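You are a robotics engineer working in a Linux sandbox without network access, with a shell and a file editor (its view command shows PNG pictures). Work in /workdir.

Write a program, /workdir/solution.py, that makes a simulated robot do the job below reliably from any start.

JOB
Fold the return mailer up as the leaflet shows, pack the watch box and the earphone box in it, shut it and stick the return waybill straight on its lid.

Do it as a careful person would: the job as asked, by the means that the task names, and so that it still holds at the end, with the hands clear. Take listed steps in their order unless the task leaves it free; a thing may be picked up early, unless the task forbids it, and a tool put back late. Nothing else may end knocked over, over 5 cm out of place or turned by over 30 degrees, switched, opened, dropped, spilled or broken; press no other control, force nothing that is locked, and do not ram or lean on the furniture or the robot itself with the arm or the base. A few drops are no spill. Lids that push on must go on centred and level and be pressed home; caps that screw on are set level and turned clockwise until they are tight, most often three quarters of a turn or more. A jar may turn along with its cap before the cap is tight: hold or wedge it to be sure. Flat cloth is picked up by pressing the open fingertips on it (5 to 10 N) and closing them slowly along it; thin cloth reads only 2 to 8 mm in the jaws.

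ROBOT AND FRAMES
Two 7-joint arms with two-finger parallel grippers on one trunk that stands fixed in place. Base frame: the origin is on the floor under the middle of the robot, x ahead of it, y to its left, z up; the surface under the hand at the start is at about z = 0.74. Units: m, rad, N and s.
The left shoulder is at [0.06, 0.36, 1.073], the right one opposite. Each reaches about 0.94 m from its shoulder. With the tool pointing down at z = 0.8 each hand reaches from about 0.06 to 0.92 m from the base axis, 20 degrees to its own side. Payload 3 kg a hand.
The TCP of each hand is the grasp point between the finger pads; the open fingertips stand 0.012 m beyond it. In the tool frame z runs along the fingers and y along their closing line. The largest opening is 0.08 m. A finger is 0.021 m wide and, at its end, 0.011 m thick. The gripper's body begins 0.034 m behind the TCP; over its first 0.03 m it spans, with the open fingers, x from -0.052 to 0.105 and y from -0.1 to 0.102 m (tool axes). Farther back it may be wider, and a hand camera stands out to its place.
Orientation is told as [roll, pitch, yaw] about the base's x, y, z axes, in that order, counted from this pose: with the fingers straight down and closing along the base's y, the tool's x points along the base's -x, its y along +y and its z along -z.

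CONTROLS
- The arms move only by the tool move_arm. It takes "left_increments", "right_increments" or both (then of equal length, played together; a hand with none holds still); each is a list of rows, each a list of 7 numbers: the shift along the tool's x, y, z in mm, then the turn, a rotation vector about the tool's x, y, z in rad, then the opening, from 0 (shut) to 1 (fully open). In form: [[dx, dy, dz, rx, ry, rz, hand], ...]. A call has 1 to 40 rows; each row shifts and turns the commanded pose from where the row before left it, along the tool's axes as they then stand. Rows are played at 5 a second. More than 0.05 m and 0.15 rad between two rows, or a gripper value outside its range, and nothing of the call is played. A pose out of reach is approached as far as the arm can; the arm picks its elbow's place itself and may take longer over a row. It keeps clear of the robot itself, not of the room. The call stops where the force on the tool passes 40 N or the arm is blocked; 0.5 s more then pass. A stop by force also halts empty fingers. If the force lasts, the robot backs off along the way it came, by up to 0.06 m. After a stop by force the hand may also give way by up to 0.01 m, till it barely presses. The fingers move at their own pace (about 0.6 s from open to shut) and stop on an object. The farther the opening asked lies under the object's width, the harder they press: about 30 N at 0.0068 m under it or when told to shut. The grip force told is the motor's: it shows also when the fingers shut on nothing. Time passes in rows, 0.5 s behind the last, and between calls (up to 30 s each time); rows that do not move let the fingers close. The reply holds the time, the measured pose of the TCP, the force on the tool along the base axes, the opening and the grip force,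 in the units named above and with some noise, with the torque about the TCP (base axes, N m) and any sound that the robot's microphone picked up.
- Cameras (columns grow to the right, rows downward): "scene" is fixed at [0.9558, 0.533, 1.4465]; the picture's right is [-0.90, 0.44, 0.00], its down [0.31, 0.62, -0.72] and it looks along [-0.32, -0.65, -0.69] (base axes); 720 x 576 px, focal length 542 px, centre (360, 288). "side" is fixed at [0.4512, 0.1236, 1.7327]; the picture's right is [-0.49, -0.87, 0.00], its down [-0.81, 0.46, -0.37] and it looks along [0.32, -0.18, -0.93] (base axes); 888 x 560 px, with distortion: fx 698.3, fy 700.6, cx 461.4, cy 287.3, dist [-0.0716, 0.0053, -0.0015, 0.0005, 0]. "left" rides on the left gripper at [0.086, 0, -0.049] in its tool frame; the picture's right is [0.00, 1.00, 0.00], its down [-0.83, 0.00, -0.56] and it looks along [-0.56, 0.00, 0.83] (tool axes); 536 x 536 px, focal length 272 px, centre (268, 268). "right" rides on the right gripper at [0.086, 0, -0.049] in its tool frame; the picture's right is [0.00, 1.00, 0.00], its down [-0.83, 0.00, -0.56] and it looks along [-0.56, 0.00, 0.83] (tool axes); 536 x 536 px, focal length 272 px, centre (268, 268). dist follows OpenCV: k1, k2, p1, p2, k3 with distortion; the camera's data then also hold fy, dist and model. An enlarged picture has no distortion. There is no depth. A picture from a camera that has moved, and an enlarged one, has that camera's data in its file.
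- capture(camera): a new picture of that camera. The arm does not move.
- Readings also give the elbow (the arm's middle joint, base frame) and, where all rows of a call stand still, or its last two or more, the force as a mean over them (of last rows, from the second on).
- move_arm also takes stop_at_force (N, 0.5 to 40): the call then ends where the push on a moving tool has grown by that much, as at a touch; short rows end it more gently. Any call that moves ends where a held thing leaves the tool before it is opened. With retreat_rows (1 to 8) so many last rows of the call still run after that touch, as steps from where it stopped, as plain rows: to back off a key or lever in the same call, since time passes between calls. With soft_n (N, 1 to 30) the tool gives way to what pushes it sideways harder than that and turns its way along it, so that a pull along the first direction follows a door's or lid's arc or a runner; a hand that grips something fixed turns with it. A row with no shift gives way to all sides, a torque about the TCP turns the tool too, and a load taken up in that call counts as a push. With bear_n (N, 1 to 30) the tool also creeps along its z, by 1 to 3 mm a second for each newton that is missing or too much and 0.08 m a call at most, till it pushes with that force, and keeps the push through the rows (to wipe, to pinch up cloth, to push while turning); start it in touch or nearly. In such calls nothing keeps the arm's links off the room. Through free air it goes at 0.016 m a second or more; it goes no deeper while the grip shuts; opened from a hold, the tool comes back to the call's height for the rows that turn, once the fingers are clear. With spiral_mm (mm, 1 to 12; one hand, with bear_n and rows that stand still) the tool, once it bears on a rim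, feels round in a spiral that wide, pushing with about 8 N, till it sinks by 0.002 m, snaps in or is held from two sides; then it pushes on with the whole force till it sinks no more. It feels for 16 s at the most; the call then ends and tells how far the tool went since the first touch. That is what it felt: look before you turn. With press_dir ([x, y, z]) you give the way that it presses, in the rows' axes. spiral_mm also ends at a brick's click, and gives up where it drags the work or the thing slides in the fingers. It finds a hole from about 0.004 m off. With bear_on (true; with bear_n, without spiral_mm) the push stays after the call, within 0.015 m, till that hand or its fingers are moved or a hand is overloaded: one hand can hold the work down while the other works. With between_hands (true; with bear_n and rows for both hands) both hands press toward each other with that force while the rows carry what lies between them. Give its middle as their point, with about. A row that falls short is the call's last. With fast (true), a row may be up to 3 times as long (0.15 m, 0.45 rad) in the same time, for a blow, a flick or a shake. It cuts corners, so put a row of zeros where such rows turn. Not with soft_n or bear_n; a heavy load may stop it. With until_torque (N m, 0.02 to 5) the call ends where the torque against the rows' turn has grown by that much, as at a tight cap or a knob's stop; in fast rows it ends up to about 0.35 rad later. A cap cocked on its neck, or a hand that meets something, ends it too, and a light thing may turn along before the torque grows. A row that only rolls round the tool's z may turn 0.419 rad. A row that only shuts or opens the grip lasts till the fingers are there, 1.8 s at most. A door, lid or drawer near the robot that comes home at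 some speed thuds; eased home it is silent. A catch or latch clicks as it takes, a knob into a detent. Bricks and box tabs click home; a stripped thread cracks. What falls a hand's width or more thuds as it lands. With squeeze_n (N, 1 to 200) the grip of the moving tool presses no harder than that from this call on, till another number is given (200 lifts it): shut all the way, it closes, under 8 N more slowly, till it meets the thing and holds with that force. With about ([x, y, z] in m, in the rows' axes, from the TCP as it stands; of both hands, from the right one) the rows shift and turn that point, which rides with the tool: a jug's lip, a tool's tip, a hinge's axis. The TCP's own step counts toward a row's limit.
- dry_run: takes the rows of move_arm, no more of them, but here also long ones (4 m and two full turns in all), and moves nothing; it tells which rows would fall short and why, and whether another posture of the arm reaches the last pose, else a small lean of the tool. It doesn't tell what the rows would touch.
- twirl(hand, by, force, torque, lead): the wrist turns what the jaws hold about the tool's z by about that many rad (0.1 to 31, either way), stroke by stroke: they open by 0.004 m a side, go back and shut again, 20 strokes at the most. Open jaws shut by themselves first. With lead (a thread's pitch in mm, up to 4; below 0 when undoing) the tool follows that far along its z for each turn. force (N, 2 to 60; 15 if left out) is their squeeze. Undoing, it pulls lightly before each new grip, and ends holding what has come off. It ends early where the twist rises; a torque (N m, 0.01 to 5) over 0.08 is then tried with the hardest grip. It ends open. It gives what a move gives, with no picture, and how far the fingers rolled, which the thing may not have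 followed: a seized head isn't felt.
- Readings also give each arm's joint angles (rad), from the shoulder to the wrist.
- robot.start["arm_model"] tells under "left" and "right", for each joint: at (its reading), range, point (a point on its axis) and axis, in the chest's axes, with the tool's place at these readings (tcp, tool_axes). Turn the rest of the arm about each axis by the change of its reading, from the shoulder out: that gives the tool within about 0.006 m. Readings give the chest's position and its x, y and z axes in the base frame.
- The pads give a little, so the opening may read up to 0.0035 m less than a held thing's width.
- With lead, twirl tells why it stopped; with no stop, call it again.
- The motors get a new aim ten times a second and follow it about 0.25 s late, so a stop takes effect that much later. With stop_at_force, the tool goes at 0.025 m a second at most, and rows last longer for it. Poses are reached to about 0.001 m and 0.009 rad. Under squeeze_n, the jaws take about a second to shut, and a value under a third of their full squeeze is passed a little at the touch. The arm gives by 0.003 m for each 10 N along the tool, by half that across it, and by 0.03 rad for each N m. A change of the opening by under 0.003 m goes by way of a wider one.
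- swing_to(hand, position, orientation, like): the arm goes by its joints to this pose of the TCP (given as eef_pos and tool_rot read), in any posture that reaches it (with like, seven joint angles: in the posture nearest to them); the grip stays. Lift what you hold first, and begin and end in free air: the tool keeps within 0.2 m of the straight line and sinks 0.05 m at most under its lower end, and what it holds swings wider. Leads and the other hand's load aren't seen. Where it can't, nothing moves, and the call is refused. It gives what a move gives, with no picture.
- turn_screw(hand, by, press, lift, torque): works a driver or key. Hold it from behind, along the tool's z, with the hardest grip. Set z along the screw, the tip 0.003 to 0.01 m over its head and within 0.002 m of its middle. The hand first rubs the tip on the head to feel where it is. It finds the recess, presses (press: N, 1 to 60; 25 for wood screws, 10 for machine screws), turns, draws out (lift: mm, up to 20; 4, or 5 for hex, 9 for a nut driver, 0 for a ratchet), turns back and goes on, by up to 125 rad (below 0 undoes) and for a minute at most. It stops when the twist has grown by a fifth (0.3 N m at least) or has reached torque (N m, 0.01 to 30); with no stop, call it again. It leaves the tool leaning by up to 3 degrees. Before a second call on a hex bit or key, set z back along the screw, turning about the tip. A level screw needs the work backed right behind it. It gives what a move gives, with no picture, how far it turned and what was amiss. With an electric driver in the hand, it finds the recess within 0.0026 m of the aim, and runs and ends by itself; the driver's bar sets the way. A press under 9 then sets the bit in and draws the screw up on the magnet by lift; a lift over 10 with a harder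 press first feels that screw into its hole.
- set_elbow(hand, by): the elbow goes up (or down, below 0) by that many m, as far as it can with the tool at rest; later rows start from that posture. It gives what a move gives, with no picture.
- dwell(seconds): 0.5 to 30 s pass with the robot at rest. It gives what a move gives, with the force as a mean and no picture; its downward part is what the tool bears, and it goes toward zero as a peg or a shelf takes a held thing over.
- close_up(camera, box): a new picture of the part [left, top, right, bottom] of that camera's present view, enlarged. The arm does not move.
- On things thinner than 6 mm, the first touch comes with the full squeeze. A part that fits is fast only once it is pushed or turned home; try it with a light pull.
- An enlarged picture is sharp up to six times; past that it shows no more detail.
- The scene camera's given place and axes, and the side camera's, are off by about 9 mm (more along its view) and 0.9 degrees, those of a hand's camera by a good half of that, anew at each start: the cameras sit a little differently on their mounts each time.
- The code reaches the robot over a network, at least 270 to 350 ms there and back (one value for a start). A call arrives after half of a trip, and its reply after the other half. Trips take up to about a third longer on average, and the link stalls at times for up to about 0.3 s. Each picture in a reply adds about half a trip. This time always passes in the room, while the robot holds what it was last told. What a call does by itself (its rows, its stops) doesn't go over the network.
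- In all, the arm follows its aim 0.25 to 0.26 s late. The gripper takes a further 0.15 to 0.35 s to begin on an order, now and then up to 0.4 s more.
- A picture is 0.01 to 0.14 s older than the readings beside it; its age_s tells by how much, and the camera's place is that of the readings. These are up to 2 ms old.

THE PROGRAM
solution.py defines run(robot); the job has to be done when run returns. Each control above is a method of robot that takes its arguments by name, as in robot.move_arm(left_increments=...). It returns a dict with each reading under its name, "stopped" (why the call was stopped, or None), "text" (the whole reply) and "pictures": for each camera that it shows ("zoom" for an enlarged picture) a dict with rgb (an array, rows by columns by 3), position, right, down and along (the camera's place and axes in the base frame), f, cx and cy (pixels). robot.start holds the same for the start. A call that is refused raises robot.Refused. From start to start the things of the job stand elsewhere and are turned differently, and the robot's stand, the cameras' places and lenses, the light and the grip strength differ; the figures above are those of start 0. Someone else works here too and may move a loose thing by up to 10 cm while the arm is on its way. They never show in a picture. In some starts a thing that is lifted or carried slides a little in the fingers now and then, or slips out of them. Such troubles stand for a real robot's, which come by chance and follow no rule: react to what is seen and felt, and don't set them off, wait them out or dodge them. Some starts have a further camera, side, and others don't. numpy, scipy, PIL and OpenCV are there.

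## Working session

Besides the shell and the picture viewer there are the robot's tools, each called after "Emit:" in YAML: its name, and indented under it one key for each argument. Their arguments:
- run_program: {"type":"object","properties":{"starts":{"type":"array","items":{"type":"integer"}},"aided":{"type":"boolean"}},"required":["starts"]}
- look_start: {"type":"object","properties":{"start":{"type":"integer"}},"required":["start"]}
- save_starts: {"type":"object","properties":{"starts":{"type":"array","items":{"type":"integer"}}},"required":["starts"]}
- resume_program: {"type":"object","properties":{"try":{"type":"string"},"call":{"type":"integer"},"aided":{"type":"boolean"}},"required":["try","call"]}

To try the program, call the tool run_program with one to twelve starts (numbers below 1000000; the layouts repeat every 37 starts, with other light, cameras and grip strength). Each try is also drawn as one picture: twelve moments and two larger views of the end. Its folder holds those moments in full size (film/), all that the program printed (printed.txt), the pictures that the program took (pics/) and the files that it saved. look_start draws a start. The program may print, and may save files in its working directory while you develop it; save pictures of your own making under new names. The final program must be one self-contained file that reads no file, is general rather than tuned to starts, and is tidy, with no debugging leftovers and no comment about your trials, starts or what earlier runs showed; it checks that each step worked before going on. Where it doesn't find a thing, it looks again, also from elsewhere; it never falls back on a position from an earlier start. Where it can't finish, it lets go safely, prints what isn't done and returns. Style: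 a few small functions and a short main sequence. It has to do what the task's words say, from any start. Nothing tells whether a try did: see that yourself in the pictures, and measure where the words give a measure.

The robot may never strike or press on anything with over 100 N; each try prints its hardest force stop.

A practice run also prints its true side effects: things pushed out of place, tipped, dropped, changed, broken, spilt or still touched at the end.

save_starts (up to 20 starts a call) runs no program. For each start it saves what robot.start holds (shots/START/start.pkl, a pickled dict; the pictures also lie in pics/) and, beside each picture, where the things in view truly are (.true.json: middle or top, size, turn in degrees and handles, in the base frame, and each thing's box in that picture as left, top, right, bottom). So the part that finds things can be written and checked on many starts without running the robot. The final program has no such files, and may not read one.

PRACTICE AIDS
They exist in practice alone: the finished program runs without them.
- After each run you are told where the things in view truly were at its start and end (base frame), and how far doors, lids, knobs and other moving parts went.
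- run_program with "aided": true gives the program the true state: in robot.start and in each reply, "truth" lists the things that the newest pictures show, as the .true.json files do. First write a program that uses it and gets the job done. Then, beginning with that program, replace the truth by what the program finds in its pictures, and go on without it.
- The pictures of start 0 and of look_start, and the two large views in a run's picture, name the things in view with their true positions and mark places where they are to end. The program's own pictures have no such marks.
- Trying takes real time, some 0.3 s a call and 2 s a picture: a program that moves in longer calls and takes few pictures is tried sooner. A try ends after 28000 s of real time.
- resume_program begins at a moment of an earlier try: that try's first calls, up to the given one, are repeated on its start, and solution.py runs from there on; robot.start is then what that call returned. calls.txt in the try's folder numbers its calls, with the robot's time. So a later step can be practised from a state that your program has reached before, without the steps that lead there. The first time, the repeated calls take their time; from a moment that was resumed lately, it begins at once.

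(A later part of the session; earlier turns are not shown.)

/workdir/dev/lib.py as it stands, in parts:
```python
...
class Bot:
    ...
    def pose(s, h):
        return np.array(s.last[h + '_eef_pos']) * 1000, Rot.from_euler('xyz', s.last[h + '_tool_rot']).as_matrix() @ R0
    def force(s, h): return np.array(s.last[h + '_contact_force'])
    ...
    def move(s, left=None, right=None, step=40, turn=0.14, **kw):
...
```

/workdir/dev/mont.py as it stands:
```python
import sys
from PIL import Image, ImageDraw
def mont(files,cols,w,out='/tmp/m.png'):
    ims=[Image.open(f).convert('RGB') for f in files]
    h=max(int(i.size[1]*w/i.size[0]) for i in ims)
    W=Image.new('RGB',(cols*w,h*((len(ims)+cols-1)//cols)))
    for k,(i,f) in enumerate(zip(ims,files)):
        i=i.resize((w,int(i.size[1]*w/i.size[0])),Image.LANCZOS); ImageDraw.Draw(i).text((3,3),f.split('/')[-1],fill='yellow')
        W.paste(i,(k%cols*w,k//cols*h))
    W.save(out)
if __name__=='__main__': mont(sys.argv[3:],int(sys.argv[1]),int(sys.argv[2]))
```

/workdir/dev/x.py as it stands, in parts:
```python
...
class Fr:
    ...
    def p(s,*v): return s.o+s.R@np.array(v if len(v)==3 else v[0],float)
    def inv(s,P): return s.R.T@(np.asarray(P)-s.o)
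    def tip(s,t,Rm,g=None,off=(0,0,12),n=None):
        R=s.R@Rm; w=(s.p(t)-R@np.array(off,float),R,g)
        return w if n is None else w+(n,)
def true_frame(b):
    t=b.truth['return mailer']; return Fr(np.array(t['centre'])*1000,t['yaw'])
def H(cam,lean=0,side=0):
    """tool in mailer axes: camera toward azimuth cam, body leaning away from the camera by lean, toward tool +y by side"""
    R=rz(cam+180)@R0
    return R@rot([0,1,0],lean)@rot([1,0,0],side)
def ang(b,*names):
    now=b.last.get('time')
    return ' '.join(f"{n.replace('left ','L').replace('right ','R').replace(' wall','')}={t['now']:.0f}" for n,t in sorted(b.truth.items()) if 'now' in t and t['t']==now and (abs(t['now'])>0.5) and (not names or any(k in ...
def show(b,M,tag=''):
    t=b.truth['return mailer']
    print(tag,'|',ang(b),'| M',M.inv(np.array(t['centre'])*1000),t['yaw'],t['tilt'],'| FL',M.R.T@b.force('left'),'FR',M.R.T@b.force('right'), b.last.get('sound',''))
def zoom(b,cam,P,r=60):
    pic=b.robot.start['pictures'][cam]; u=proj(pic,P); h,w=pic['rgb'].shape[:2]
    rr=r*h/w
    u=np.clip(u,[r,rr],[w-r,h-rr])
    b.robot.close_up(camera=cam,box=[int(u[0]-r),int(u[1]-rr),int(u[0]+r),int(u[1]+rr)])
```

```bash
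cd /workdir; cat > dev/e3.py <<'E'
def run(robot):
    b=Bot(robot); M=true_frame(b)
    RL=H(0,25); RR=H(0,0)
    b.move(left=[M.tip((-120,20,120),RL,0)], right=[M.tip((60,-142,120),RR,0)])
    b.move(left=[M.tip((-120,20,10),RL)], right=[M.tip((60,-142,8),RR)])
    r=b.move(right=[M.tip((60,-142,-5),RR)],step=2,stop_at_force=3); print(M.inv(b.pose('right')[0]), b.force('right'))
    z=M.inv(b.pose('right')[0])[2]-12
    r=b.move(left=[(None,None,None,6)],bear_n=20,bear_on=True,press_dir=list(b.cmd['left'][1].T@[0,0,-1])); print(M.inv(b.pose('left')[0]), b.force('left'))
    b.move(right=[M.tip((60,-137,z+0.3),RR),(None,None,None,2)]); show(b,M,'down'); print(M.inv(b.pose('right')[0]))
    def push(a,rows):
        d=M.R@[0,np.cos(np.radians(a)),-np.sin(np.radians(a))*0]
        b.move(right=rows,step=1.5,bear_n=5,press_dir=list(b.cmd['right'][1].T@d)); print(b.last['text'].split('time:')[0]); b.cmd['right']=(b.pose('right')[0],b.cmd['right'][1])
        show(b,M,a); print(M.inv(b.pose('right')[0]))
    push(0,[(None,None,None,5)])
    zoom(b,'side',M.p(60,-124,10),50)
    for k in range(4):
        push(k,[(b.cmd['right'][0]+[0,0,6],None)])
    zoom(b,'side',M.p(60,-124,10),50)
    b.move(right=[M.tip((60,-160,60),RR),(None,None,None,5)]); show(b,M,'off')
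E
cat dev/lib.py dev/x.py dev/e3.py > solution.py
```

```text
(no output)
```

Emit:
run_program:
  starts: [17]
  aided: true

```text
start 17: the program ran to its end; ended at 22 s after 13 calls; force stops 2, the hardest at 40 N; side effects: return box left side is still touched; picture: runs/008_start17/film.png
truly, at the start (base frame, m): return mailer middle [0.496, -0.049, 0.741], turned -85.0 degrees; watch box middle [0.57, 0.255, 0.749], turned -16.0 degrees; return mailer inside top [0.5, -0.049, 0.743], turned -85.0 degrees; earphone box middle [0.752, 0.164, 0.749], turned -120.0 degrees; return waybill middle [0.515, -0.358, 0.815], turned -88.0 degrees; return mailer left back ear middle [0.576, 0.086, 0.741], turned to 0.0 degrees (shut 90.0, open 0.0); return mailer left lid wing middle [0.67, 0.083, 0.741], turned to 0.0 degrees (shut 90.0, open 0.0); return mailer left inner wall middle [0.477, 0.154, 0.741], turned to 0.0 degrees (shut 90.0, open 0.0); return mailer left wall top middle [0.48, 0.12, 0.741], turned to 0.0 degrees (shut 90.0, open 0.0); return mailer left outer wall middle [0.484, 0.086, 0.741], turned to 0.0 degrees (shut 90.0, open 0.0); label feeder middle [0.547, -0.357, 0.777], turned -88.0 degrees; return mailer right inner wall middle [0.514, -0.252, 0.741], turned to 0.0 degrees (shut 90.0, open 0.0); return mailer right wall top middle [0.511, -0.218, 0.741], turned to 0.0 degrees (shut 90.0, open 0.0); return mailer lid middle [0.68, -0.032, 0.741], turned to -0.0 degrees (shut 90.0, open 0.0); return mailer right outer wall middle [0.508, -0.183, 0.741], turned to 0.0 degrees (shut 90.0, open 0.0); return mailer back wall middle [0.589, -0.04, 0.741], turned to -0.0 degrees (shut 90.0, open 0.0)
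truly, at the end (base frame, m): return mailer middle [0.504, -0.048, 0.741], turned -84.0 degrees; watch box middle [0.57, 0.255, 0.749], turned -16.0 degrees; return mailer inside top [0.508, -0.047, 0.743], turned -84.0 degrees; earphone box middle [0.752, 0.164, 0.749], turned -120.0 degrees; return waybill middle [0.515, -0.358, 0.815], turned -88.0 degrees; return mailer left outer wall middle [0.489, 0.086, 0.741], turned to -0.0 degrees (shut 90.0, open 0.0); return mailer left wall top middle [0.485, 0.121, 0.742], turned to 0.4 degrees (shut 90.0, open 0.0); return mailer left back ear middle [0.581, 0.089, 0.742], turned to 0.0 degrees (shut 90.0, open 0.0); return mailer left inner wall middle [0.481, 0.155, 0.742], turned to 0.0 degrees (shut 90.0, open 0.0); return mailer left front ear middle [0.398, 0.069, 0.742], turned to 0.0 degrees (shut 90.0, open 0.0); return mailer front wall middle [0.411, -0.058, 0.742], turned to 0.1 degrees (shut 90.0, open 0.0); return mailer right front ear middle [0.427, -0.185, 0.742], turned to 0.0 degrees (shut 90.0, open 0.0); return mailer back wall middle [0.596, -0.037, 0.741], turned to 0.0 degrees (shut 90.0, open 0.0); return mailer left lid wing middle [0.675, 0.087, 0.742], turned to 0.0 degrees (shut 90.0, open 0.0); return mailer right outer wall middle [0.519, -0.182, 0.742], turned to 0.0 degrees (shut 90.0, open 0.0); return mailer lid middle [0.687, -0.027, 0.741], turned to -0.0 degrees (shut 90.0, open 0.0)
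truly, parts that move: return mailer left back ear turns from 90 (shut) to 0 (open) degrees: 0 at the start, 0 to 0.1 on the way, 0 at the end; return mailer left lid wing turns from 90 (shut) to 0 (open) degrees: 0 at the start, 0 to 0 on the way, 0 at the end; return mailer left inner wall turns from 90 (shut) to 0 (open) degrees: 0 at the start, 0 to 0 on the way, 0 at the end; return mailer left wall top turns from 90 (shut) to 0 (open) degrees: 0 at the start, 0 to 0.4 on the way, 0.4 at the end; return mailer left outer wall turns from 90 (shut) to 0 (open) degrees: 0 at the start, 0 to 0 on the way, -0 at the end; return mailer right inner wall turns from 90 (shut) to 0 (open) degrees: 0 at the start, 0 to 0 on the way, 0 at the end; return mailer right wall top turns from 90 (shut) to 0 (open) degrees: 0 at the start, 0 to 0 on the way, -0 at the end; return mailer lid turns from 90 (shut) to 0 (open) degrees: -0 at the start, -0 to -0 on the way, -0 at the end
STOP stopped in row 6 (right hand): the force on the tool passed its limit at 40 N (the readings are from after the stop); the commanded pose is now the measured one
[  60.8 -141.8   12.1] [0.5 0.2 0.5]
STOP stopped in row 3 (left hand): the force on the tool passed its limit at 40 N (the readings are from after the stop); the commanded pose is now the measured one
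[-126.7   19.    18.3] [ 0.2 -0.4 -0.5]
down |  | M [0.1 1.  1. ] -85.0 0 | FL [ 0.2 -0.6  0.7] FR [-0.2 -0.2  0.8] 
[  60.2 -137.7   12. ]

0 |  | M [-0.6  5.1  1. ] -84.0 0 | FL [-1.  -0.3  2.1] FR [ 0.4 -0.  -0.2] 
[  59.9 -130.    12.2]

0 |  | M [-0.4  7.1  2. ] -84.0 0 | FL [-1.7 -0.2 -0.3] FR [0.1 0.6 0.3] 
[  59.6 -124.    18.4]

1 |  | M [-0.4  7.1  1. ] -84.0 0 | FL [-0.2 -0.2  1.8] FR [ 0.6 -0.2 -0.3] 
[  59.8 -116.9   23.8]

2 |  | M [-0.4  7.1  1. ] -84.0 0 | FL [-0.  -0.3  0.6] FR [0.  0.2 0.4] 
[  59.8 -110.2   29.9]

3 |  | M [-0.4  7.1  2. ] -84.0 0 | FL [-0.  -0.1  0.9] FR [ 0.2  0.6 -0.1] 
[  59.9 -103.8   36.1]
off |  | M [-0.3  8.1  1. ] -84.0 0 | FL [-0.1 -0.3  0.4] FR [-0.4  0.  -1.2]
```

```bash
cd /workdir; cat > dev/e3.py <<'E'
def run(robot):
    b=Bot(robot); M=true_frame(b)
    RL=H(0,25); RR=H(0,0)
    def err(h): return M.R.T@(b.pose(h)[0]-b.cmd[h][0])
    def rep(t): print(t,'L',M.inv(b.cmd['left'][0])[2].round(1),err('left'),M.R.T@b.force('left'),'R',M.inv(b.cmd['right'][0])[1:].round(1),err('right'),M.R.T@b.force('right'),ang(b), b.last['time'])
    b.move(left=[M.tip((-120,20,120),RL,0)], right=[M.tip((60,-142,120),RR,0)]); rep('a')
    b.move(left=[M.tip((-120,20,10),RL)], right=[M.tip((60,-142,3),RR)]); rep('b')
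    for k in range(2): b.move(left=[(None,None,None,3)],right=[(None,None,None,3)]); rep('wait')
    for k in range(1,8):
        b.move(left=[M.tip((-120,20,9-k*1.2),RL,n=2),(None,None,None,3)], right=[M.tip((60,-142,3-k*0.7),RR,n=2),(None,None,None,3)]); rep(k)
    b.move(right=[M.tip((60,-138,0.3),RR,n=2),(None,None,None,3)]); rep('e')
    for k in range(1,6):
        b.move(right=[M.tip((60,-137+k*0.7,0.3),RR,n=2),(None,None,None,3)]); rep(k)
    y=-137+3.5;L=-61.5-(y+11)
    for a in (3,6,10,15,20,30,40,50,60):
        c,s=np.cos(np.radians(a)),np.sin(np.radians(a))
        b.move(right=[M.tip((60,-61.5-L*c-11,0.3+L*s),RR),(None,None,None,3)],step=2); rep(a)
    b.move(right=[M.tip((60,-160,100),RR),(None,None,None,5)]); show(b,M,'off')
E
cat dev/lib.py dev/x.py dev/e3.py > solution.py
```

```text
(no output)
```

Emit:
run_program:
  starts: [17]
  aided: true

```text
start 17: the program ran to its end; ended at 54 s after 27 calls; force stops 1, the hardest at 40 N; side effects: return box left side is still touched; picture: runs/009_start17/film.png
truly, at the start (base frame, m): return mailer middle [0.496, -0.049, 0.741], turned -85.0 degrees; watch box middle [0.57, 0.255, 0.749], turned -16.0 degrees; return mailer inside top [0.5, -0.049, 0.743], turned -85.0 degrees; earphone box middle [0.752, 0.164, 0.749], turned -120.0 degrees; return waybill middle [0.515, -0.358, 0.815], turned -88.0 degrees; return mailer left back ear middle [0.576, 0.086, 0.741], turned to 0.0 degrees (shut 90.0, open 0.0); return mailer left lid wing middle [0.67, 0.083, 0.741], turned to 0.0 degrees (shut 90.0, open 0.0); return mailer left inner wall middle [0.477, 0.154, 0.741], turned to 0.0 degrees (shut 90.0, open 0.0); return mailer left wall top middle [0.48,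 0.12, 0.741], turned to 0.0 degrees (shut 90.0, open 0.0); return mailer left outer wall middle [0.484, 0.086, 0.741], turned to 0.0 degrees (shut 90.0, open 0.0); label feeder middle [0.547, -0.357, 0.777], turned -88.0 degrees; return mailer right inner wall middle [0.514, -0.252, 0.741], turned to 0.0 degrees (shut 90.0, open 0.0); return mailer right wall top middle [0.511, -0.218, 0.741], turned to 0.0 degrees (shut 90.0, open 0.0); return mailer lid middle [0.68, -0.032, 0.741], turned to -0.0 degrees (shut 90.0, open 0.0); return mailer right outer wall middle [0.508, -0.183, 0.741], turned to 0.0 degrees (shut 90.0, open 0.0); return mailer back wall middle [0.589, -0.04, 0.741], turned to -0.0 degrees (shut 90.0, open 0.0)
truly, at the end (base frame, m): return mailer middle [0.498, -0.05, 0.741], turned -84.0 degrees; watch box middle [0.57, 0.255, 0.749], turned -16.0 degrees; return mailer inside top [0.502, -0.049, 0.743], turned -84.0 degrees; earphone box middle [0.752, 0.164, 0.749], turned -120.0 degrees; return waybill middle [0.515, -0.358, 0.815], turned -88.0 degrees; return mailer left outer wall middle [0.484, 0.085, 0.741], turned to -0.0 degrees (shut 90.0, open 0.0); return mailer left wall top middle [0.481, 0.119, 0.741], turned to 0.3 degrees (shut 90.0, open 0.0); return mailer left back ear middle [0.576, 0.086, 0.742], turned to 1.0 degrees (shut 90.0, open 0.0); return mailer left inner wall middle [0.478, 0.154, 0.742], turned to -0.0 degrees (shut 90.0, open 0.0); return mailer left front ear middle [0.394, 0.068, 0.743], turned to 0.9 degrees (shut 90.0, open 0.0); return mailer front wall middle [0.405, -0.059, 0.742], turned to 1.3 degrees (shut 90.0, open 0.0); return mailer back wall middle [0.59, -0.04, 0.742], turned to 0.0 degrees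 (shut 90.0, open 0.0); return mailer right front ear middle [0.419, -0.185, 0.742], turned to -0.0 degrees (shut 90.0, open 0.0); return mailer left lid wing middle [0.671, 0.084, 0.742], turned to 0.9 degrees (shut 90.0, open 0.0); return mailer lid middle [0.681, -0.031, 0.742], turned to -0.0 degrees (shut 90.0, open 0.0); return mailer right outer wall middle [0.511, -0.184, 0.742], turned to -0.0 degrees (shut 90.0, open 0.0)
truly, parts that move: return mailer left back ear turns from 90 (shut) to 0 (open) degrees: 0 at the start, 0 to 1 on the way, 1 at the end; return mailer left lid wing turns from 90 (shut) to 0 (open) degrees: 0 at the start, 0 to 0.9 on the way, 0.9 at the end; return mailer left inner wall turns from 90 (shut) to 0 (open) degrees: 0 at the start, 0 to 0 on the way, -0 at the end; return mailer left wall top turns from 90 (shut) to 0 (open) degrees: 0 at the start, 0 to 0.3 on the way, 0.3 at the end; return mailer left outer wall turns from 90 (shut) to 0 (open) degrees: 0 at the start, 0 to 1 on the way, -0 at the end; return mailer right inner wall turns from 90 (shut) to 0 (open) degrees: 0 at the start, 0 to 0 on the way, 0 at the end; return mailer right wall top turns from 90 (shut) to 0 (open) degrees: 0 at the start, 0 to 0 on the way, 0 at the end; return mailer lid turns from 90 (shut) to 0 (open) degrees: -0 at the start, -0 to -0 on the way, -0 at the end
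TOP stopped in row 2 (right hand): the force on the tool passed its limit at 40 N (the readings are from after the stop); the commanded pose is now the measured one
5 L 18.2 [0. 0. 0.] [-0.4  0.4  1.3] R [-142.5   12.4] [0. 0. 0.] [ 0.1 -0.6 -0.7]  16.3
6 L 12.7 [ 0.  -0.1  5.2] [-2.6 -5.3 16.1] R [-142.    10.8] [-0.7 -0.   1.2] [ 2.1 -1.5  4.2]  18.2
7 L 11.5 [ 0.  -0.1  6.3] [ 0.7 -5.9 17.6] R [-142.    10.1] [-0.7 -0.   1.9] [ 2.1 -1.8  5.2]  20.0
e L 11.5 [ 0.  -0.1  6.3] [-0.3 -5.1 18.4] R [-138.    12.3] [-0.3 -0.1 -0.3] [ 0.   0.5 -0.2]  21.9
1 L 11.5 [ 0.  -0.   6.3] [ 1.1 -5.6 18.2] R [-136.3   12.3] [-0.6  0.6 -0.4] [-0.1 -1.2  2.9]  23.7
2 L 11.5 [ 0.  -0.   6.3] [ 0.7 -5.4 18.4] R [-135.6   12.3] [-0.6 -0.1 -0.4] [-0.6 -0.3  1.4]  25.5
3 L 11.5 [ 0.  -0.   6.3] [ 0.5 -4.  18.4] R [-134.9   12.3] [-0.1 -0.2 -0.1] [ 0.  -0.7 -0.7]  27.4
4 L 11.5 [0.  0.1 6.3] [ 0.3 -4.9 17.9] R [-134.2   12.3] [-0.  -0.4 -0.1] [ 1.3 -1.7  1.2]  29.2
5 L 11.5 [-0.1  0.4  6.1] [-0.  -3.9 17.7] R [-133.5   12.3] [ 0.1 -0.7 -0.2] [ 1.5 -2.5  0. ]  31.1
3 L 11.5 [-0.1  0.5  6.1] [-0.5 -4.  17. ] R [-133.4   15.5] [-0.5 -0.6 -0.1] [ 0.8 -2.3 -0.9] front=1 Lback ear=1 Lfront ear=1 Llid wing=1 Louter=1 32.9
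6 L 11.5 [-0.   0.6  6.1] [-0.6 -3.  18.2] R [-133.2   18.7] [-0.2 -0.6 -0.4] [-0.9 -1.5  0.1] front=2 Lback ear=1 Lfront ear=1 Llid wing=1 Louter=1 34.8
10 L 11.5 [-0.   0.7  6.1] [-0.8 -3.6 19.4] R [-132.6   22.9] [-0.6 -0.3  0.1] [-0.2  0.2 -0.9] front=1 Lback ear=1 Lfront ear=1 Llid wing=1 36.8
15 L 11.5 [-0.   0.7  6.1] [ 0.3 -3.2 17.5] R [-131.4   28.1] [-0.8  0.1 -0.3] [-0.6  0.1 -0.5] front=1 Lback ear=1 Lfront ear=1 Llid wing=1 38.9
20 L 11.5 [-0.   0.7  6.1] [-0.3 -2.5 18. ] R [-129.8   33.2] [-0.5 -0.9 -0.3] [ 0.   0.1 -0.4] front=1 Lback ear=1 Lfront ear=1 Llid wing=1 40.9
30 L 11.5 [-0.   0.7  6.1] [-1.3 -2.7 17.5] R [-125.3   42.8] [ 0.1 -0.2 -0.9] [ 0.2  0.2 -0.7] front=1 Lback ear=1 Lfront ear=1 Llid wing=1 43.6
40 L 11.5 [0.  0.8 6.1] [-0.9 -3.7 18.7] R [-119.2   51.5] [-0.6  0.3 -0.6] [-0.5  0.  -0.3] front=1 Lback ear=1 Lfront ear=1 Llid wing=1 46.2
50 L 11.5 [0.  0.8 6.1] [-0.3 -3.2 19.1] R [-111.7   59. ] [-0.6  0.1 -0.7] [ 0.6 -0.2  0.1] front=1 Lback ear=1 Lfront ear=1 Llid wing=1 48.9
60 L 11.5 [0.1 0.8 6.1] [ 0.1 -2.7 17.5] R [-103.    65.1] [-1.   0.5  0.1] [-0.6  0.2 -0.9] front=1 Lback ear=1 Lfront ear=1 Llid wing=1 51.5
off | front=1 Lback ear=1 Lfront ear=1 Llid wing=1 | M [1.2 1.9 1. ] -84.0 0 | FL [-1.1 -4.8 18.6] FR [-0.1  0.7  0.1]
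```

```bash
cd /workdir; head -12 runs/009_start17/printed.txt
```

```text
a L 130.9 [-0.4  0.6  0.9] [-0.8  0.1  0.9] R [-142.  132.] [ 2.2 -1.   0.9] [0.1 0.3 0.1]  3.4
b L 20.9 [-1.4 -0.7  1.8] [-0.3 -0.2  0.9] R [-142.   15.] [ 2.2 -2.6  0.6] [-0.9  0.4  0.2]  4.9
wait L 20.9 [-1.5 -1.2  0.7] [-0.7  0.5  0.2] R [-142.   15.] [ 2.4 -2.5  0.4] [-0.3 -1.   0. ]  6.3
wait L 20.9 [-1.5 -1.2  0.8] [ 0.5  1.2 -0.2] R [-142.   15.] [ 2.4 -2.5  0.4] [ 0.2 -0.1  0.7]  7.8
1 L 18.7 [-0.9 -0.6  0.7] [ 0.1 -0.4  0.2] R [-142.    14.3] [ 1.  -0.7  0.4] [-0.4 -0.6  0.2]  9.6
2 L 17.5 [-0.2 -0.4  0.7] [-1.3  0.5  2.2] R [-142.    13.6] [ 0.4 -0.3  0. ] [ 0.5 -0.7  0.1]  11.5
3 L 16.3 [-0.2 -0.4  1.8] [-0.4 -0.6  6. ] R [-142.    12.9] [ 0.4 -0.2 -0.1] [ 0.1  0.2 -0.6]  13.3
4 L 15.1 [-0.2 -0.4  2.9] [-0.2 -0.7  7.5] R [-142.    12.2] [ 0.4 -0.3  0.6] [-0.1 -1.   0.4]  15.2
STOP stopped in row 2 (right hand): the force on the tool passed its limit at 40 N (the readings are from after the stop); the commanded pose is now the measured one
5 L 18.2 [0. 0. 0.] [-0.4  0.4  1.3] R [-142.5   12.4] [0. 0. 0.] [ 0.1 -0.6 -0.7]  16.3
6 L 12.7 [ 0.  -0.1  5.2] [-2.6 -5.3 16.1] R [-142.    10.8] [-0.7 -0.   1.2] [ 2.1 -1.5  4.2]  18.2
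7 L 11.5 [ 0.  -0.1  6.3] [ 0.7 -5.9 17.6] R [-142.    10.1] [-0.7 -0.   1.9] [ 2.1 -1.8  5.2]  20.0
```

```bash
cd /workdir; cat > dev/e3.py <<'E'
def run(robot):
    b=Bot(robot); M=true_frame(b)
    RL=H(-90,0,3.5); RR=H(180,25)
    print(RL)
    def err(h): return M.R.T@(b.pose(h)[0]-b.cmd[h][0])
    def rep(t): print(t,'L',M.inv(b.cmd['left'][0]).round(1),err('left'),M.R.T@b.force('left'),'R',err('right'),M.R.T@b.force('right'),ang(b))
    off=(0,40,12)
    b.move(left=[M.tip((-242,0,120),RL,1,off)], right=[M.tip((20,0,120),RR,0)]); rep('a')
    b.move(left=[M.tip((-242,0,6),RL,1,off)], right=[M.tip((20,0,12),RR)]); rep('b')
    b.move(left=[M.tip((-242,0,5.9),RL,1,off,n=5)], right=[M.tip((20,0,11.9),RR,n=5)]); rep('tiny')
    b.move(left=[M.tip((-236,0,1.4),RL,1,off,n=6),(None,None,None,2)], right=[M.tip((20,0,7),RR,n=6)]); rep('c')
    b.move(right=[M.tip((20,0,-1),RR,n=8),(None,None,None,2)]); rep('d')
    for k in range(1,8):
        b.move(left=[M.tip((-236+k*0.8,0,1.4),RL,1,off,n=2),(None,None,None,3)]); rep(k)
        if abs((M.R.T@b.force('left'))[0])>6: break
    x=-236+k*0.8;L=-103-x
    for a in (1,2,4,6,10,15,20,30):
        c,s=np.cos(np.radians(a)),np.sin(np.radians(a))
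        b.move(left=[M.tip((-103-L*c,0,1.4+L*s),RL,1,off),(None,None,None,3)],step=2); rep(a)
    zoom(b,'scene',M.p(-180,0,10),80)
    b.move(left=[M.tip((-260,0,100),RL,1,off),(None,None,None,5)]); show(b,M,'off')
E
cat dev/lib.py dev/x.py dev/e3.py > solution.py
```

```text
(no output)
```

Emit:
run_program:
  starts: [17]
  aided: true

```text
start 17: the program ran to its end; ended at 43 s after 20 calls; force stops 0; side effects: return box is still touched; picture: runs/010_start17/film.png
truly, at the start (base frame, m): return mailer middle [0.496, -0.049, 0.741], turned -85.0 degrees; watch box middle [0.57, 0.255, 0.749], turned -16.0 degrees; return mailer inside top [0.5, -0.049, 0.743], turned -85.0 degrees; earphone box middle [0.752, 0.164, 0.749], turned -120.0 degrees; return waybill middle [0.515, -0.358, 0.815], turned -88.0 degrees; return mailer left back ear middle [0.576, 0.086, 0.741], turned to 0.0 degrees (shut 90.0, open 0.0); return mailer left lid wing middle [0.67, 0.083, 0.741], turned to 0.0 degrees (shut 90.0, open 0.0); return mailer left inner wall middle [0.477, 0.154, 0.741], turned to 0.0 degrees (shut 90.0, open 0.0); return mailer left wall top middle [0.48, 0.12, 0.741], turned to 0.0 degrees (shut 90.0, open 0.0); return mailer left outer wall middle [0.484, 0.086, 0.741], turned to 0.0 degrees (shut 90.0, open 0.0); label feeder middle [0.547, -0.357, 0.777], turned -88.0 degrees; return mailer right inner wall middle [0.514, -0.252, 0.741], turned to 0.0 degrees (shut 90.0, open 0.0); return mailer right wall top middle [0.511, -0.218, 0.741], turned to 0.0 degrees (shut 90.0, open 0.0); return mailer lid middle [0.68, -0.032, 0.741], turned to -0.0 degrees (shut 90.0, open 0.0); return mailer right outer wall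 middle [0.508, -0.183, 0.741], turned to 0.0 degrees (shut 90.0, open 0.0); return mailer back wall middle [0.589, -0.04, 0.741], turned to -0.0 degrees (shut 90.0, open 0.0)
truly, at the end (base frame, m): return mailer middle [0.497, -0.049, 0.741], turned -85.0 degrees; watch box middle [0.57, 0.255, 0.749], turned -16.0 degrees; return mailer inside top [0.501, -0.048, 0.743], turned -85.0 degrees; earphone box middle [0.752, 0.164, 0.749], turned -120.0 degrees; return waybill middle [0.515, -0.358, 0.815], turned -88.0 degrees; return mailer front wall middle [0.404, -0.057, 0.742], turned to 0.0 degrees (shut 90.0, open 0.0); return mailer back wall middle [0.589, -0.04, 0.741], turned to 0.0 degrees (shut 90.0, open 0.0); return mailer right outer wall middle [0.509, -0.183, 0.741], turned to 0.0 degrees (shut 90.0, open 0.0); return mailer left inner wall middle [0.478, 0.155, 0.744], turned to 0.7 degrees (shut 90.0, open 0.0); return mailer left wall top middle [0.481, 0.12, 0.742], turned to 0.8 degrees (shut 90.0, open 0.0); return mailer right front ear middle [0.417, -0.184, 0.742], turned to 0.0 degrees (shut 90.0, open 0.0); return mailer right back ear middle [0.6, -0.167, 0.742], turned to 0.0 degrees (shut 90.0, open 0.0); return mailer left outer wall middle [0.484, 0.086, 0.742], turned to 0.7 degrees (shut 90.0, open 0.0); return mailer right wall top middle [0.512, -0.218, 0.742], turned to -0.0 degrees (shut 90.0, open 0.0); return mailer left front ear middle [0.394, 0.07, 0.742], turned to 0.0 degrees (shut 90.0, open 0.0); return mailer left back ear middle [0.576, 0.087, 0.742], turned to 0.0 degrees (shut 90.0, open 0.0)
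truly, parts that move: return mailer left back ear turns from 90 (shut) to 0 (open) degrees: 0 at the start, 0 to 0 on the way, 0 at the end; return mailer left lid wing turns from 90 (shut) to 0 (open) degrees: 0 at the start, 0 to 0 on the way, 0 at the end; return mailer left inner wall turns from 90 (shut) to 0 (open) degrees: 0 at the start, 0 to 0.8 on the way, 0.7 at the end; return mailer left wall top turns from 90 (shut) to 0 (open) degrees: 0 at the start, 0 to 0.8 on the way, 0.8 at the end; return mailer left outer wall turns from 90 (shut) to 0 (open) degrees: 0 at the start, 0 to 0.7 on the way, 0.7 at the end; return mailer right inner wall turns from 90 (shut) to 0 (open) degrees: 0 at the start, 0 to 0 on the way, 0 at the end; return mailer right wall top turns from 90 (shut) to 0 (open) degrees: 0 at the start, 0 to 0 on the way, -0 at the end; return mailer lid turns from 90 (shut) to 0 (open) degrees: -0 at the start, -0 to -0 on the way, -0 at the end
[[-0.  -1.   0.1]
 [-1.   0.  -0. ]
 [ 0.  -0.1 -1. ]]
a L [-202.8   -0.   134.4] [-0.1  1.3 -0.4] [-0.4 -0.5  0.8] R [2.8 0.1 1.2] [-0.   0.6 -0.2] 
b L [-202.8   -0.    20.4] [-0.7 -0.9  1.4] [ 0.7 -0.3  0.4] R [ 1.3 -2.3  0.7] [-1.2 -1.1  1.1] 
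tiny L [-202.8   -0.    20.3] [-1.  -0.8  1.3] [-0.2  0.1  0.4] R [ 1.8 -2.4  0.6] [ 0.2 -0.  -0.5] 
c L [-196.8    0.    15.8] [-0.5  0.1  0.4] [-0.1 -0.2  0.5] R [ 0.9 -0.7  0.6] [-0.4  0.4  0.2] 
d L [-196.8    0.    15.8] [-0.6 -0.2  0.6] [-0.5 -0.2 -0.2] R [ 0.4 -0.1  8.1] [ 1.  -5.7 18.6] 
1 L [-196.     0.    15.8] [ 0.1 -0.   0.9] [-0.7 -0.4  0.2] R [ 0.4 -0.1  8.1] [ 1.4 -5.7 17.4] 
2 L [-195.2   -0.    15.8] [ 0.1 -0.7  0.2] [-0.2 -0.5  0. ] R [ 0.4 -0.1  8.1] [ 0.7 -4.9 17.9] 
3 L [-194.4   -0.    15.8] [-0.6 -0.5  0.2] [-3.4 -0.5 -0.4] R [ 0.4 -0.   8.1] [ 1.9 -5.3 17.9] 
4 L [-193.6    0.    15.8] [-1.4  0.5 -0. ] [-4.3  0.3  0.3] R [ 0.4 -0.   8.1] [ 0.9 -5.2 17.7] 
5 L [-192.8    0.    15.8] [-2.1  0.5 -0. ] [-6.2  0.7  0. ] R [ 0.4 -0.   8.1] [ 1.  -5.2 17.8] 
1 L [-192.8   -0.    18.1] [-1.8  0.5  0.1] [-7.5  1.4 -0.4] R [0.6 0.2 8.1] [ 1.3 -4.  17.2] Louter=1
2 L [-192.7   -0.    20.3] [0.2 0.3 0.5] [-0.6 -0.1  0.1] R [0.6 0.2 8.1] [ 1.2 -4.2 17.6] Linner=1 Louter=1 Lwall top=1
4 L [-192.5   -0.    24.8] [ 0.4  0.3 -0.6] [ 0.7 -0.9 -0.1] R [0.6 0.2 8.1] [ 1.3 -5.7 18.6] Linner=1 Louter=1 Lwall top=1
6 L [-192.1   -0.    29.3] [ 0.3 -0.2  0.2] [ 0.3 -0.7  0.1] R [0.6 0.2 8.1] [ 1.3 -4.2 17. ] Linner=1 Louter=1 Lwall top=1
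10 L [-190.8   -0.    38.2] [ 0.7 -0.2 -0.8] [ 1.  -1.  -0.2] R [0.5 0.3 8.1] [ 1.1 -4.7 17.2] Linner=1 Louter=1 Lwall top=1
15 L [-188.4    0.    49.2] [ 0.1 -0.3  0.3] [-0.6 -0.6  0.1] R [0.5 0.3 8.1] [ 0.6 -4.3 18. ] Linner=1 Louter=1 Lwall top=1
20 L [-185.     0.    59.9] [ 1.4 -0.2  1.3] [0.2 0.1 0.1] R [0.5 0.3 8.1] [ 1.  -3.7 18.3] Linner=1 Louter=1 Lwall top=1
30 L [-175.5    0.    80.3] [ 1.1 -0.7  0.2] [-0.2  0.5 -0.2] R [0.6 0.4 8.1] [ 1.2 -4.4 17.2] Linner=1 Louter=1 Lwall top=1
off | Linner=1 Louter=1 Lwall top=1 | M [0.1 1.  1. ] -85.0 0 | FL [ 1.   0.8 -0.6] FR [ 0.5 -5.  18.2]
```

```bash
cd /workdir; head -12 $(ls -d runs/* | tail -1)/printed.txt
```

```text
[[-0.  -1.   0.1]
 [-1.   0.  -0. ]
 [ 0.  -0.1 -1. ]]
a L [-202.8   -0.   134.4] [-0.1  1.3 -0.4] [-0.4 -0.5  0.8] R [2.8 0.1 1.2] [-0.   0.6 -0.2] 
b L [-202.8   -0.    20.4] [-0.7 -0.9  1.4] [ 0.7 -0.3  0.4] R [ 1.3 -2.3  0.7] [-1.2 -1.1  1.1] 
tiny L [-202.8   -0.    20.3] [-1.  -0.8  1.3] [-0.2  0.1  0.4] R [ 1.8 -2.4  0.6] [ 0.2 -0.  -0.5] 
c L [-196.8    0.    15.8] [-0.5  0.1  0.4] [-0.1 -0.2  0.5] R [ 0.9 -0.7  0.6] [-0.4  0.4  0.2] 
d L [-196.8    0.    15.8] [-0.6 -0.2  0.6] [-0.5 -0.2 -0.2] R [ 0.4 -0.1  8.1] [ 1.  -5.7 18.6] 
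1 L [-196.     0.    15.8] [ 0.1 -0.   0.9] [-0.7 -0.4  0.2] R [ 0.4 -0.1  8.1] [ 1.4 -5.7 17.4] 
2 L [-195.2   -0.    15.8] [ 0.1 -0.7  0.2] [-0.2 -0.5  0. ] R [ 0.4 -0.1  8.1] [ 0.7 -4.9 17.9] 
3 L [-194.4   -0.    15.8] [-0.6 -0.5  0.2] [-3.4 -0.5 -0.4] R [ 0.4 -0.   8.1] [ 1.9 -5.3 17.9] 
4 L [-193.6    0.    15.8] [-1.4  0.5 -0. ] [-4.3  0.3  0.3] R [ 0.4 -0.   8.1] [ 0.9 -5.2 17.7] 
```

```bash
cd /workdir; sed -i "s/={t\['now'\]:.0f}/={t['now']:.1f}/" dev/x.py; cat > dev/e3.py <<'E'
def hzoom(b,h,P,r=50):
    p,R=b.pose(h); c=p+R@[86,0,-49]; d=R.T@(np.asarray(P)-c)
    z=d@[-0.5623,0,0.827]; u=np.array([268+272*d[1]/z,268+272*(d@[-0.827,0,-0.5623])/z]); u=np.clip(u,r,536-r)
    return b.robot.close_up(camera=h,box=[int(u[0]-r),int(u[1]-r),int(u[0]+r),int(u[1]+r)])
def run(robot):
    b=Bot(robot); M=true_frame(b)
    RL=H(-90,0,3.5); RR=H(180,25)
    def err(h): return M.R.T@(b.pose(h)[0]-b.cmd[h][0])
    def rep(t): print(t,'L',M.inv(b.pose('left')[0]+b.pose('left')[1]@off).round(1),M.R.T@b.force('left'),ang(b))
    off=(0,40,12); Y=-52
    b.move(left=[M.tip((-242,Y,120),RL,1,off)], right=[M.tip((20,Y,120),RR,0)])
    b.move(left=[M.tip((-242,Y,8),RL,1,off)], right=[M.tip((20,Y,12),RR)])
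    b.move(left=[M.tip((-236,Y,1.0),RL,1,off,n=6),(None,None,None,2)], right=[M.tip((20,Y,7),RR,n=6)])
    b.move(right=[M.tip((20,Y,-1),RR,n=8),(None,None,None,2)])
    for rnd in range(3):
        b.move(left=[M.tip((-238,Y,3.0),RL,1,off),M.tip((-235,Y,1.0),RL,1,off,n=4),M.tip((-228.5,Y,1.0),RL,1,off,n=6),(None,None,None,2)]); rep('in')
        hzoom(b,'left',M.p(-232,Y,2),45)
        for z in (3,5,8,12,18):
            b.move(left=[M.tip((-228.5+z*z/260,Y,z),RL,1,off,n=1),(None,None,None,1)]); rep(z)
            if z in(3,8): hzoom(b,'left',M.p(-232,Y,z),45)
        b.move(left=[M.tip((-240,Y,18),RL,1,off),(None,None,None,2)]); rep('out')
E
cat dev/lib.py dev/x.py dev/e3.py > solution.py
```

```text
(no output)
```

Emit:
run_program:
  starts: [17]
  aided: true

```text
start 17: the program ran to its end; ended at 47 s after 34 calls; force stops 1, the hardest at 40 N; side effects: return box is still touched; picture: runs/011_start17/film.png
truly, at the start (base frame, m): return mailer middle [0.496, -0.049, 0.741], turned -85.0 degrees; watch box middle [0.57, 0.255, 0.749], turned -16.0 degrees; return mailer inside top [0.5, -0.049, 0.743], turned -85.0 degrees; earphone box middle [0.752, 0.164, 0.749], turned -120.0 degrees; return waybill middle [0.515, -0.358, 0.815], turned -88.0 degrees; return mailer left back ear middle [0.576, 0.086, 0.741], turned to 0.0 degrees (shut 90.0, open 0.0); return mailer left lid wing middle [0.67, 0.083, 0.741], turned to 0.0 degrees (shut 90.0, open 0.0); return mailer left inner wall middle [0.477, 0.154, 0.741], turned to 0.0 degrees (shut 90.0, open 0.0); return mailer left wall top middle [0.48, 0.12, 0.741], turned to 0.0 degrees (shut 90.0, open 0.0); return mailer left outer wall middle [0.484, 0.086, 0.741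], turned to 0.0 degrees (shut 90.0, open 0.0); label feeder middle [0.547, -0.357, 0.777], turned -88.0 degrees; return mailer right inner wall middle [0.514, -0.252, 0.741], turned to 0.0 degrees (shut 90.0, open 0.0); return mailer right wall top middle [0.511, -0.218, 0.741], turned to 0.0 degrees (shut 90.0, open 0.0); return mailer lid middle [0.68, -0.032, 0.741], turned to -0.0 degrees (shut 90.0, open 0.0); return mailer right outer wall middle [0.508, -0.183, 0.741], turned to 0.0 degrees (shut 90.0, open 0.0); return mailer back wall middle [0.589, -0.04, 0.741], turned to -0.0 degrees (shut 90.0, open 0.0)
truly, at the end (base frame, m): return mailer middle [0.499, -0.057, 0.742], turned -85.0 degrees; watch box middle [0.57, 0.255, 0.749], turned -16.0 degrees; return mailer inside top [0.503, -0.056, 0.743], turned -85.0 degrees; earphone box middle [0.752, 0.164, 0.749], turned -120.0 degrees; return waybill middle [0.515, -0.358, 0.815], turned -88.0 degrees; return mailer front wall middle [0.406, -0.065, 0.742], turned to 0.1 degrees (shut 90.0, open 0.0); return mailer left inner wall middle [0.48, 0.147, 0.743], turned to 0.3 degrees (shut 90.0, open 0.0); return mailer left wall top middle [0.483, 0.113, 0.742], turned to 0.5 degrees (shut 90.0, open 0.0); return mailer left front ear middle [0.396, 0.062, 0.742], turned to 0.0 degrees (shut 90.0, open 0.0); return mailer left outer wall middle [0.487, 0.078, 0.742], turned to 0.8 degrees (shut 90.0, open 0.0); return mailer right front ear middle [0.419, -0.192, 0.742], turned to 0.0 degrees (shut 90.0, open 0.0); return mailer right outer wall middle [0.511, -0.191, 0.742], turned to 0.0 degrees (shut 90.0, open 0.0); return mailer back wall middle [0.592, -0.048, 0.742], turned to -0.0 degrees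 (shut 90.0, open 0.0); return mailer right wall top middle [0.514, -0.226, 0.742], turned to 0.0 degrees (shut 90.0, open 0.0); return mailer left back ear middle [0.579, 0.079, 0.742], turned to 0.1 degrees (shut 90.0, open 0.0); return mailer right back ear middle [0.602, -0.175, 0.742], turned to 0.0 degrees (shut 90.0, open 0.0)
truly, parts that move: return mailer left back ear turns from 90 (shut) to 0 (open) degrees: 0 at the start, 0 to 0.1 on the way, 0.1 at the end; return mailer left lid wing turns from 90 (shut) to 0 (open) degrees: 0 at the start, 0 to 0 on the way, 0 at the end; return mailer left inner wall turns from 90 (shut) to 0 (open) degrees: 0 at the start, 0 to 0.3 on the way, 0.3 at the end; return mailer left wall top turns from 90 (shut) to 0 (open) degrees: 0 at the start, 0 to 0.5 on the way, 0.5 at the end; return mailer left outer wall turns from 90 (shut) to 0 (open) degrees: 0 at the start, 0 to 1.4 on the way, 0.8 at the end; return mailer right inner wall turns from 90 (shut) to 0 (open) degrees: 0 at the start, 0 to 0 on the way, 0 at the end; return mailer right wall top turns from 90 (shut) to 0 (open) degrees: 0 at the start, 0 to 0 on the way, 0 at the end; return mailer lid turns from 90 (shut) to 0 (open) degrees: -0 at the start, -0 to -0 on the way, -0 at the end
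STOP stopped in row 12 (right hand): the force on the tool passed its limit at 40 N (the readings are from after the stop); the commanded pose is now the measured one
in L [-235.8  -51.8    0.7] [-0.5  1.1 -1.2] 
3 L [-229.1  -52.4    3.3] [-1.8  1.5 -0.6] Louter=0.7
5 L [-228.6  -52.1    5.3] [-2.6 -0.3 -0.4] Louter=1.4
8 L [-227.5  -51.9    8.8] [-0.4  0.  -0.5] Louter=0.7
12 L [-227.7  -52.2   12. ] [ 0.1 -0.2  0.2] Louter=0.7
18 L [-227.1  -51.1   17.6] [ 0.2 -0.1  0.2] Louter=0.7
out L [-238.9  -52.2   17.5] [ 0.3 -0.2 -0.9] Louter=0.7
in L [-228.5  -53.1    0.9] [-0.6 -0.2 -0.2] Louter=0.6
3 L [-228.4  -53.     3.1] [ 0.4  0.2 -0.5] Louter=0.8
5 L [-227.8  -52.5    5.3] [ 0.1 -0.9  0.3] Louter=1.2
8 L [-227.9  -52.5    8. ] [ 0.4 -0.6  0.2] Louter=0.8
12 L [-228.2  -52.5   11.9] [0.2 1.  0.1] Louter=0.8
18 L [-227.9  -52.4   18. ] [-0.1  0.4  0.3] Louter=0.8
out L [-240.5  -52.7   18.3] [ 0.6 -0.2 -1. ] Louter=0.8
in L [-228.5  -52.     1.2] [-0.2 -0.2 -0.7] Louter=0.7
3 L [-228.7  -51.9    2.8] [-0.9  0.6  0. ] Louter=0.8
5 L [-228.7  -52.     4.8] [ 0.1 -0.3  0.4] Louter=0.8
8 L [-227.8  -52.5    8.4] [ 0.6  0.6 -0.1] Louter=0.8
12 L [-227.4  -52.1   12. ] [ 0.4 -0.   0.5] Louter=0.8
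18 L [-226.3  -52.1   18.1] [-0.1  0.7 -0.9] Louter=0.8
out L [-238.8  -52.3   18.1] [0.5 0.1 0.2] Louter=0.8
```

```bash
cd /workdir; python3 dev/mont.py 3 450 $(ls $(ls -d runs/* | tail -1)/pics/*zoom.png | head -6)
```

```text
(no output)
```

View /tmp/m.png

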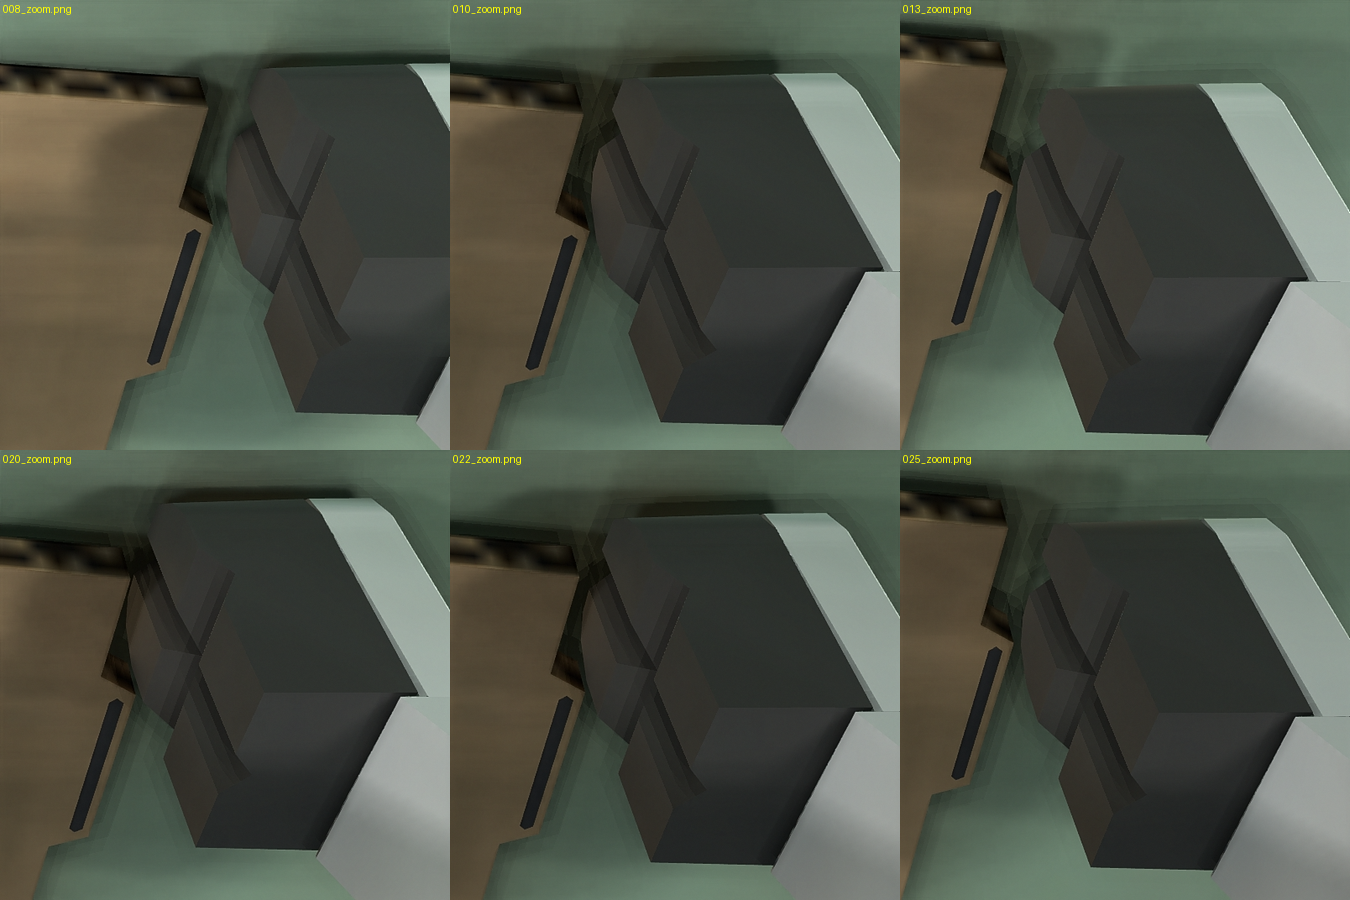

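```bash
cd /workdir; cat >> dev/x.py <<'E'
def hzoom(b,h,P,r=50):
    p,R=b.pose(h); c=p+R@[86,0,-49]; d=R.T@(np.asarray(P)-c)
    z=d@[-0.5623,0,0.827]; u=np.array([268+272*d[1]/z,268+272*(d@[-0.827,0,-0.5623])/z]); u=np.clip(u,r,536-r)
    return b.robot.close_up(camera=h,box=[int(u[0]-r),int(u[1]-r),int(u[0]+r),int(u[1]+r)])
E
cat > dev/e3.py <<'E'
def run(robot):
    b=Bot(robot); M=true_frame(b)
    RL=H(-90,0,3.5); RR=H(180,25)
    def rep(t): print(t,'L',M.inv(b.pose('left')[0]+b.pose('left')[1]@off).round(1),M.R.T@b.force('left'),M.R.T@b.force('right'),ang(b))
    off=(0,40,12); Y=0
    b.move(left=[M.tip((-242,Y,120),RL,1,off)], right=[M.tip((20,Y,120),RR,0)])
    b.move(left=[M.tip((-242,Y,8),RL,1,off)], right=[M.tip((20,Y,12),RR)])
    b.move(left=[M.tip((-236,Y,1.0),RL,1,off,n=6),(None,None,None,2)], right=[M.tip((20,Y,7),RR,n=6)])
    b.move(right=[M.tip((20,Y,1),RR,n=8),(None,None,None,2)])
    b.move(left=[M.tip((-231.5,Y,1.0),RL,1,off,n=6),(None,None,None,2)]); rep('in')
    L=231.5-103
    way=[]
    for a,t in ((3,3.5),(9,8),(16,15),(24,22),(32,28),(40,30)):
        c,s=np.cos(np.radians(a)),np.sin(np.radians(a))
        way.append(M.tip((-103-(L-a*0.15)*c,Y,1+(L-a*0.15)*s),H(-90,0,t),1,off,n=1))
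    b.move(left=way); rep('up')
    hzoom(b,'left',M.p(-200,Y,80),120)
    b.move(left=[M.tip((-270,Y,90),RL,1,off),(None,None,None,2)]); rep('out')
E
cat dev/lib.py dev/x.py dev/e3.py > solution.py
cat > dev/topview.py <<'E'
import pickle,sys,numpy as np,cv2,json,glob
def project(pic,P):
    d=P-pic['position']; z=d@pic['along']; x=(d@pic['right'])/z; y=(d@pic['down'])/z
    r2=x*x+y*y
    if 'dist' in pic:
        k1,k2,p1,p2,k3=pic['dist']; g=1+k1*r2+k2*r2*r2+k3*r2**3
        x,y=x*g+2*p1*x*y+p2*(r2+2*x*x), y*g+p1*(r2+2*y*y)+2*p2*x*y
    u=pic['cx']+pic['f']*x; v=pic['cy']+pic.get('fy',pic['f'])*y
    u[(z<0)|(r2>3)]=-10
    return u,v
def top(pic,z=0.742,res=0.003,xr=(0.2,1.05),yr=(-0.65,0.55)):
    X,Y=np.meshgrid(np.arange(xr[1],xr[0],-res),np.arange(yr[1],yr[0],-res),indexing='ij')
    u,v=project(pic,np.dstack([X,Y,X*0+z]))
    return cv2.remap(pic['rgb'],u.astype('f4'),v.astype('f4'),cv2.INTER_LINEAR)
if __name__=='__main__':
    ims=[]
    for s in map(int,sys.argv[1:]):
        st=pickle.load(open(f'shots/{s}/start.pkl','rb'))
        im=top(st['pictures']['side']); 
        im2=top(st['pictures']['scene']); m=im.sum(2)==0; im[m]=im2[m]
        im=np.ascontiguousarray(np.clip(im*1.3,0,255).astype('u1'))
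        for x in (0.3,0.4,0.5): cv2.line(im,(0,int((1.05-x)/.003)),(400,int((1.05-x)/.003)),(255,255,0),1)
        cv2.putText(im,str(s),(3,15),0,0.6,(255,255,0),2); ims.append(im)
    while len(ims)%5: ims.append(ims[0]*0)
    cv2.imwrite('/tmp/m.png',np.vstack([np.hstack(ims[i:i+5]) for i in range(0,len(ims),5)])[...,::-1])
E
python3 dev/topview.py $(seq 0 19)
```

```text
(no output)
```

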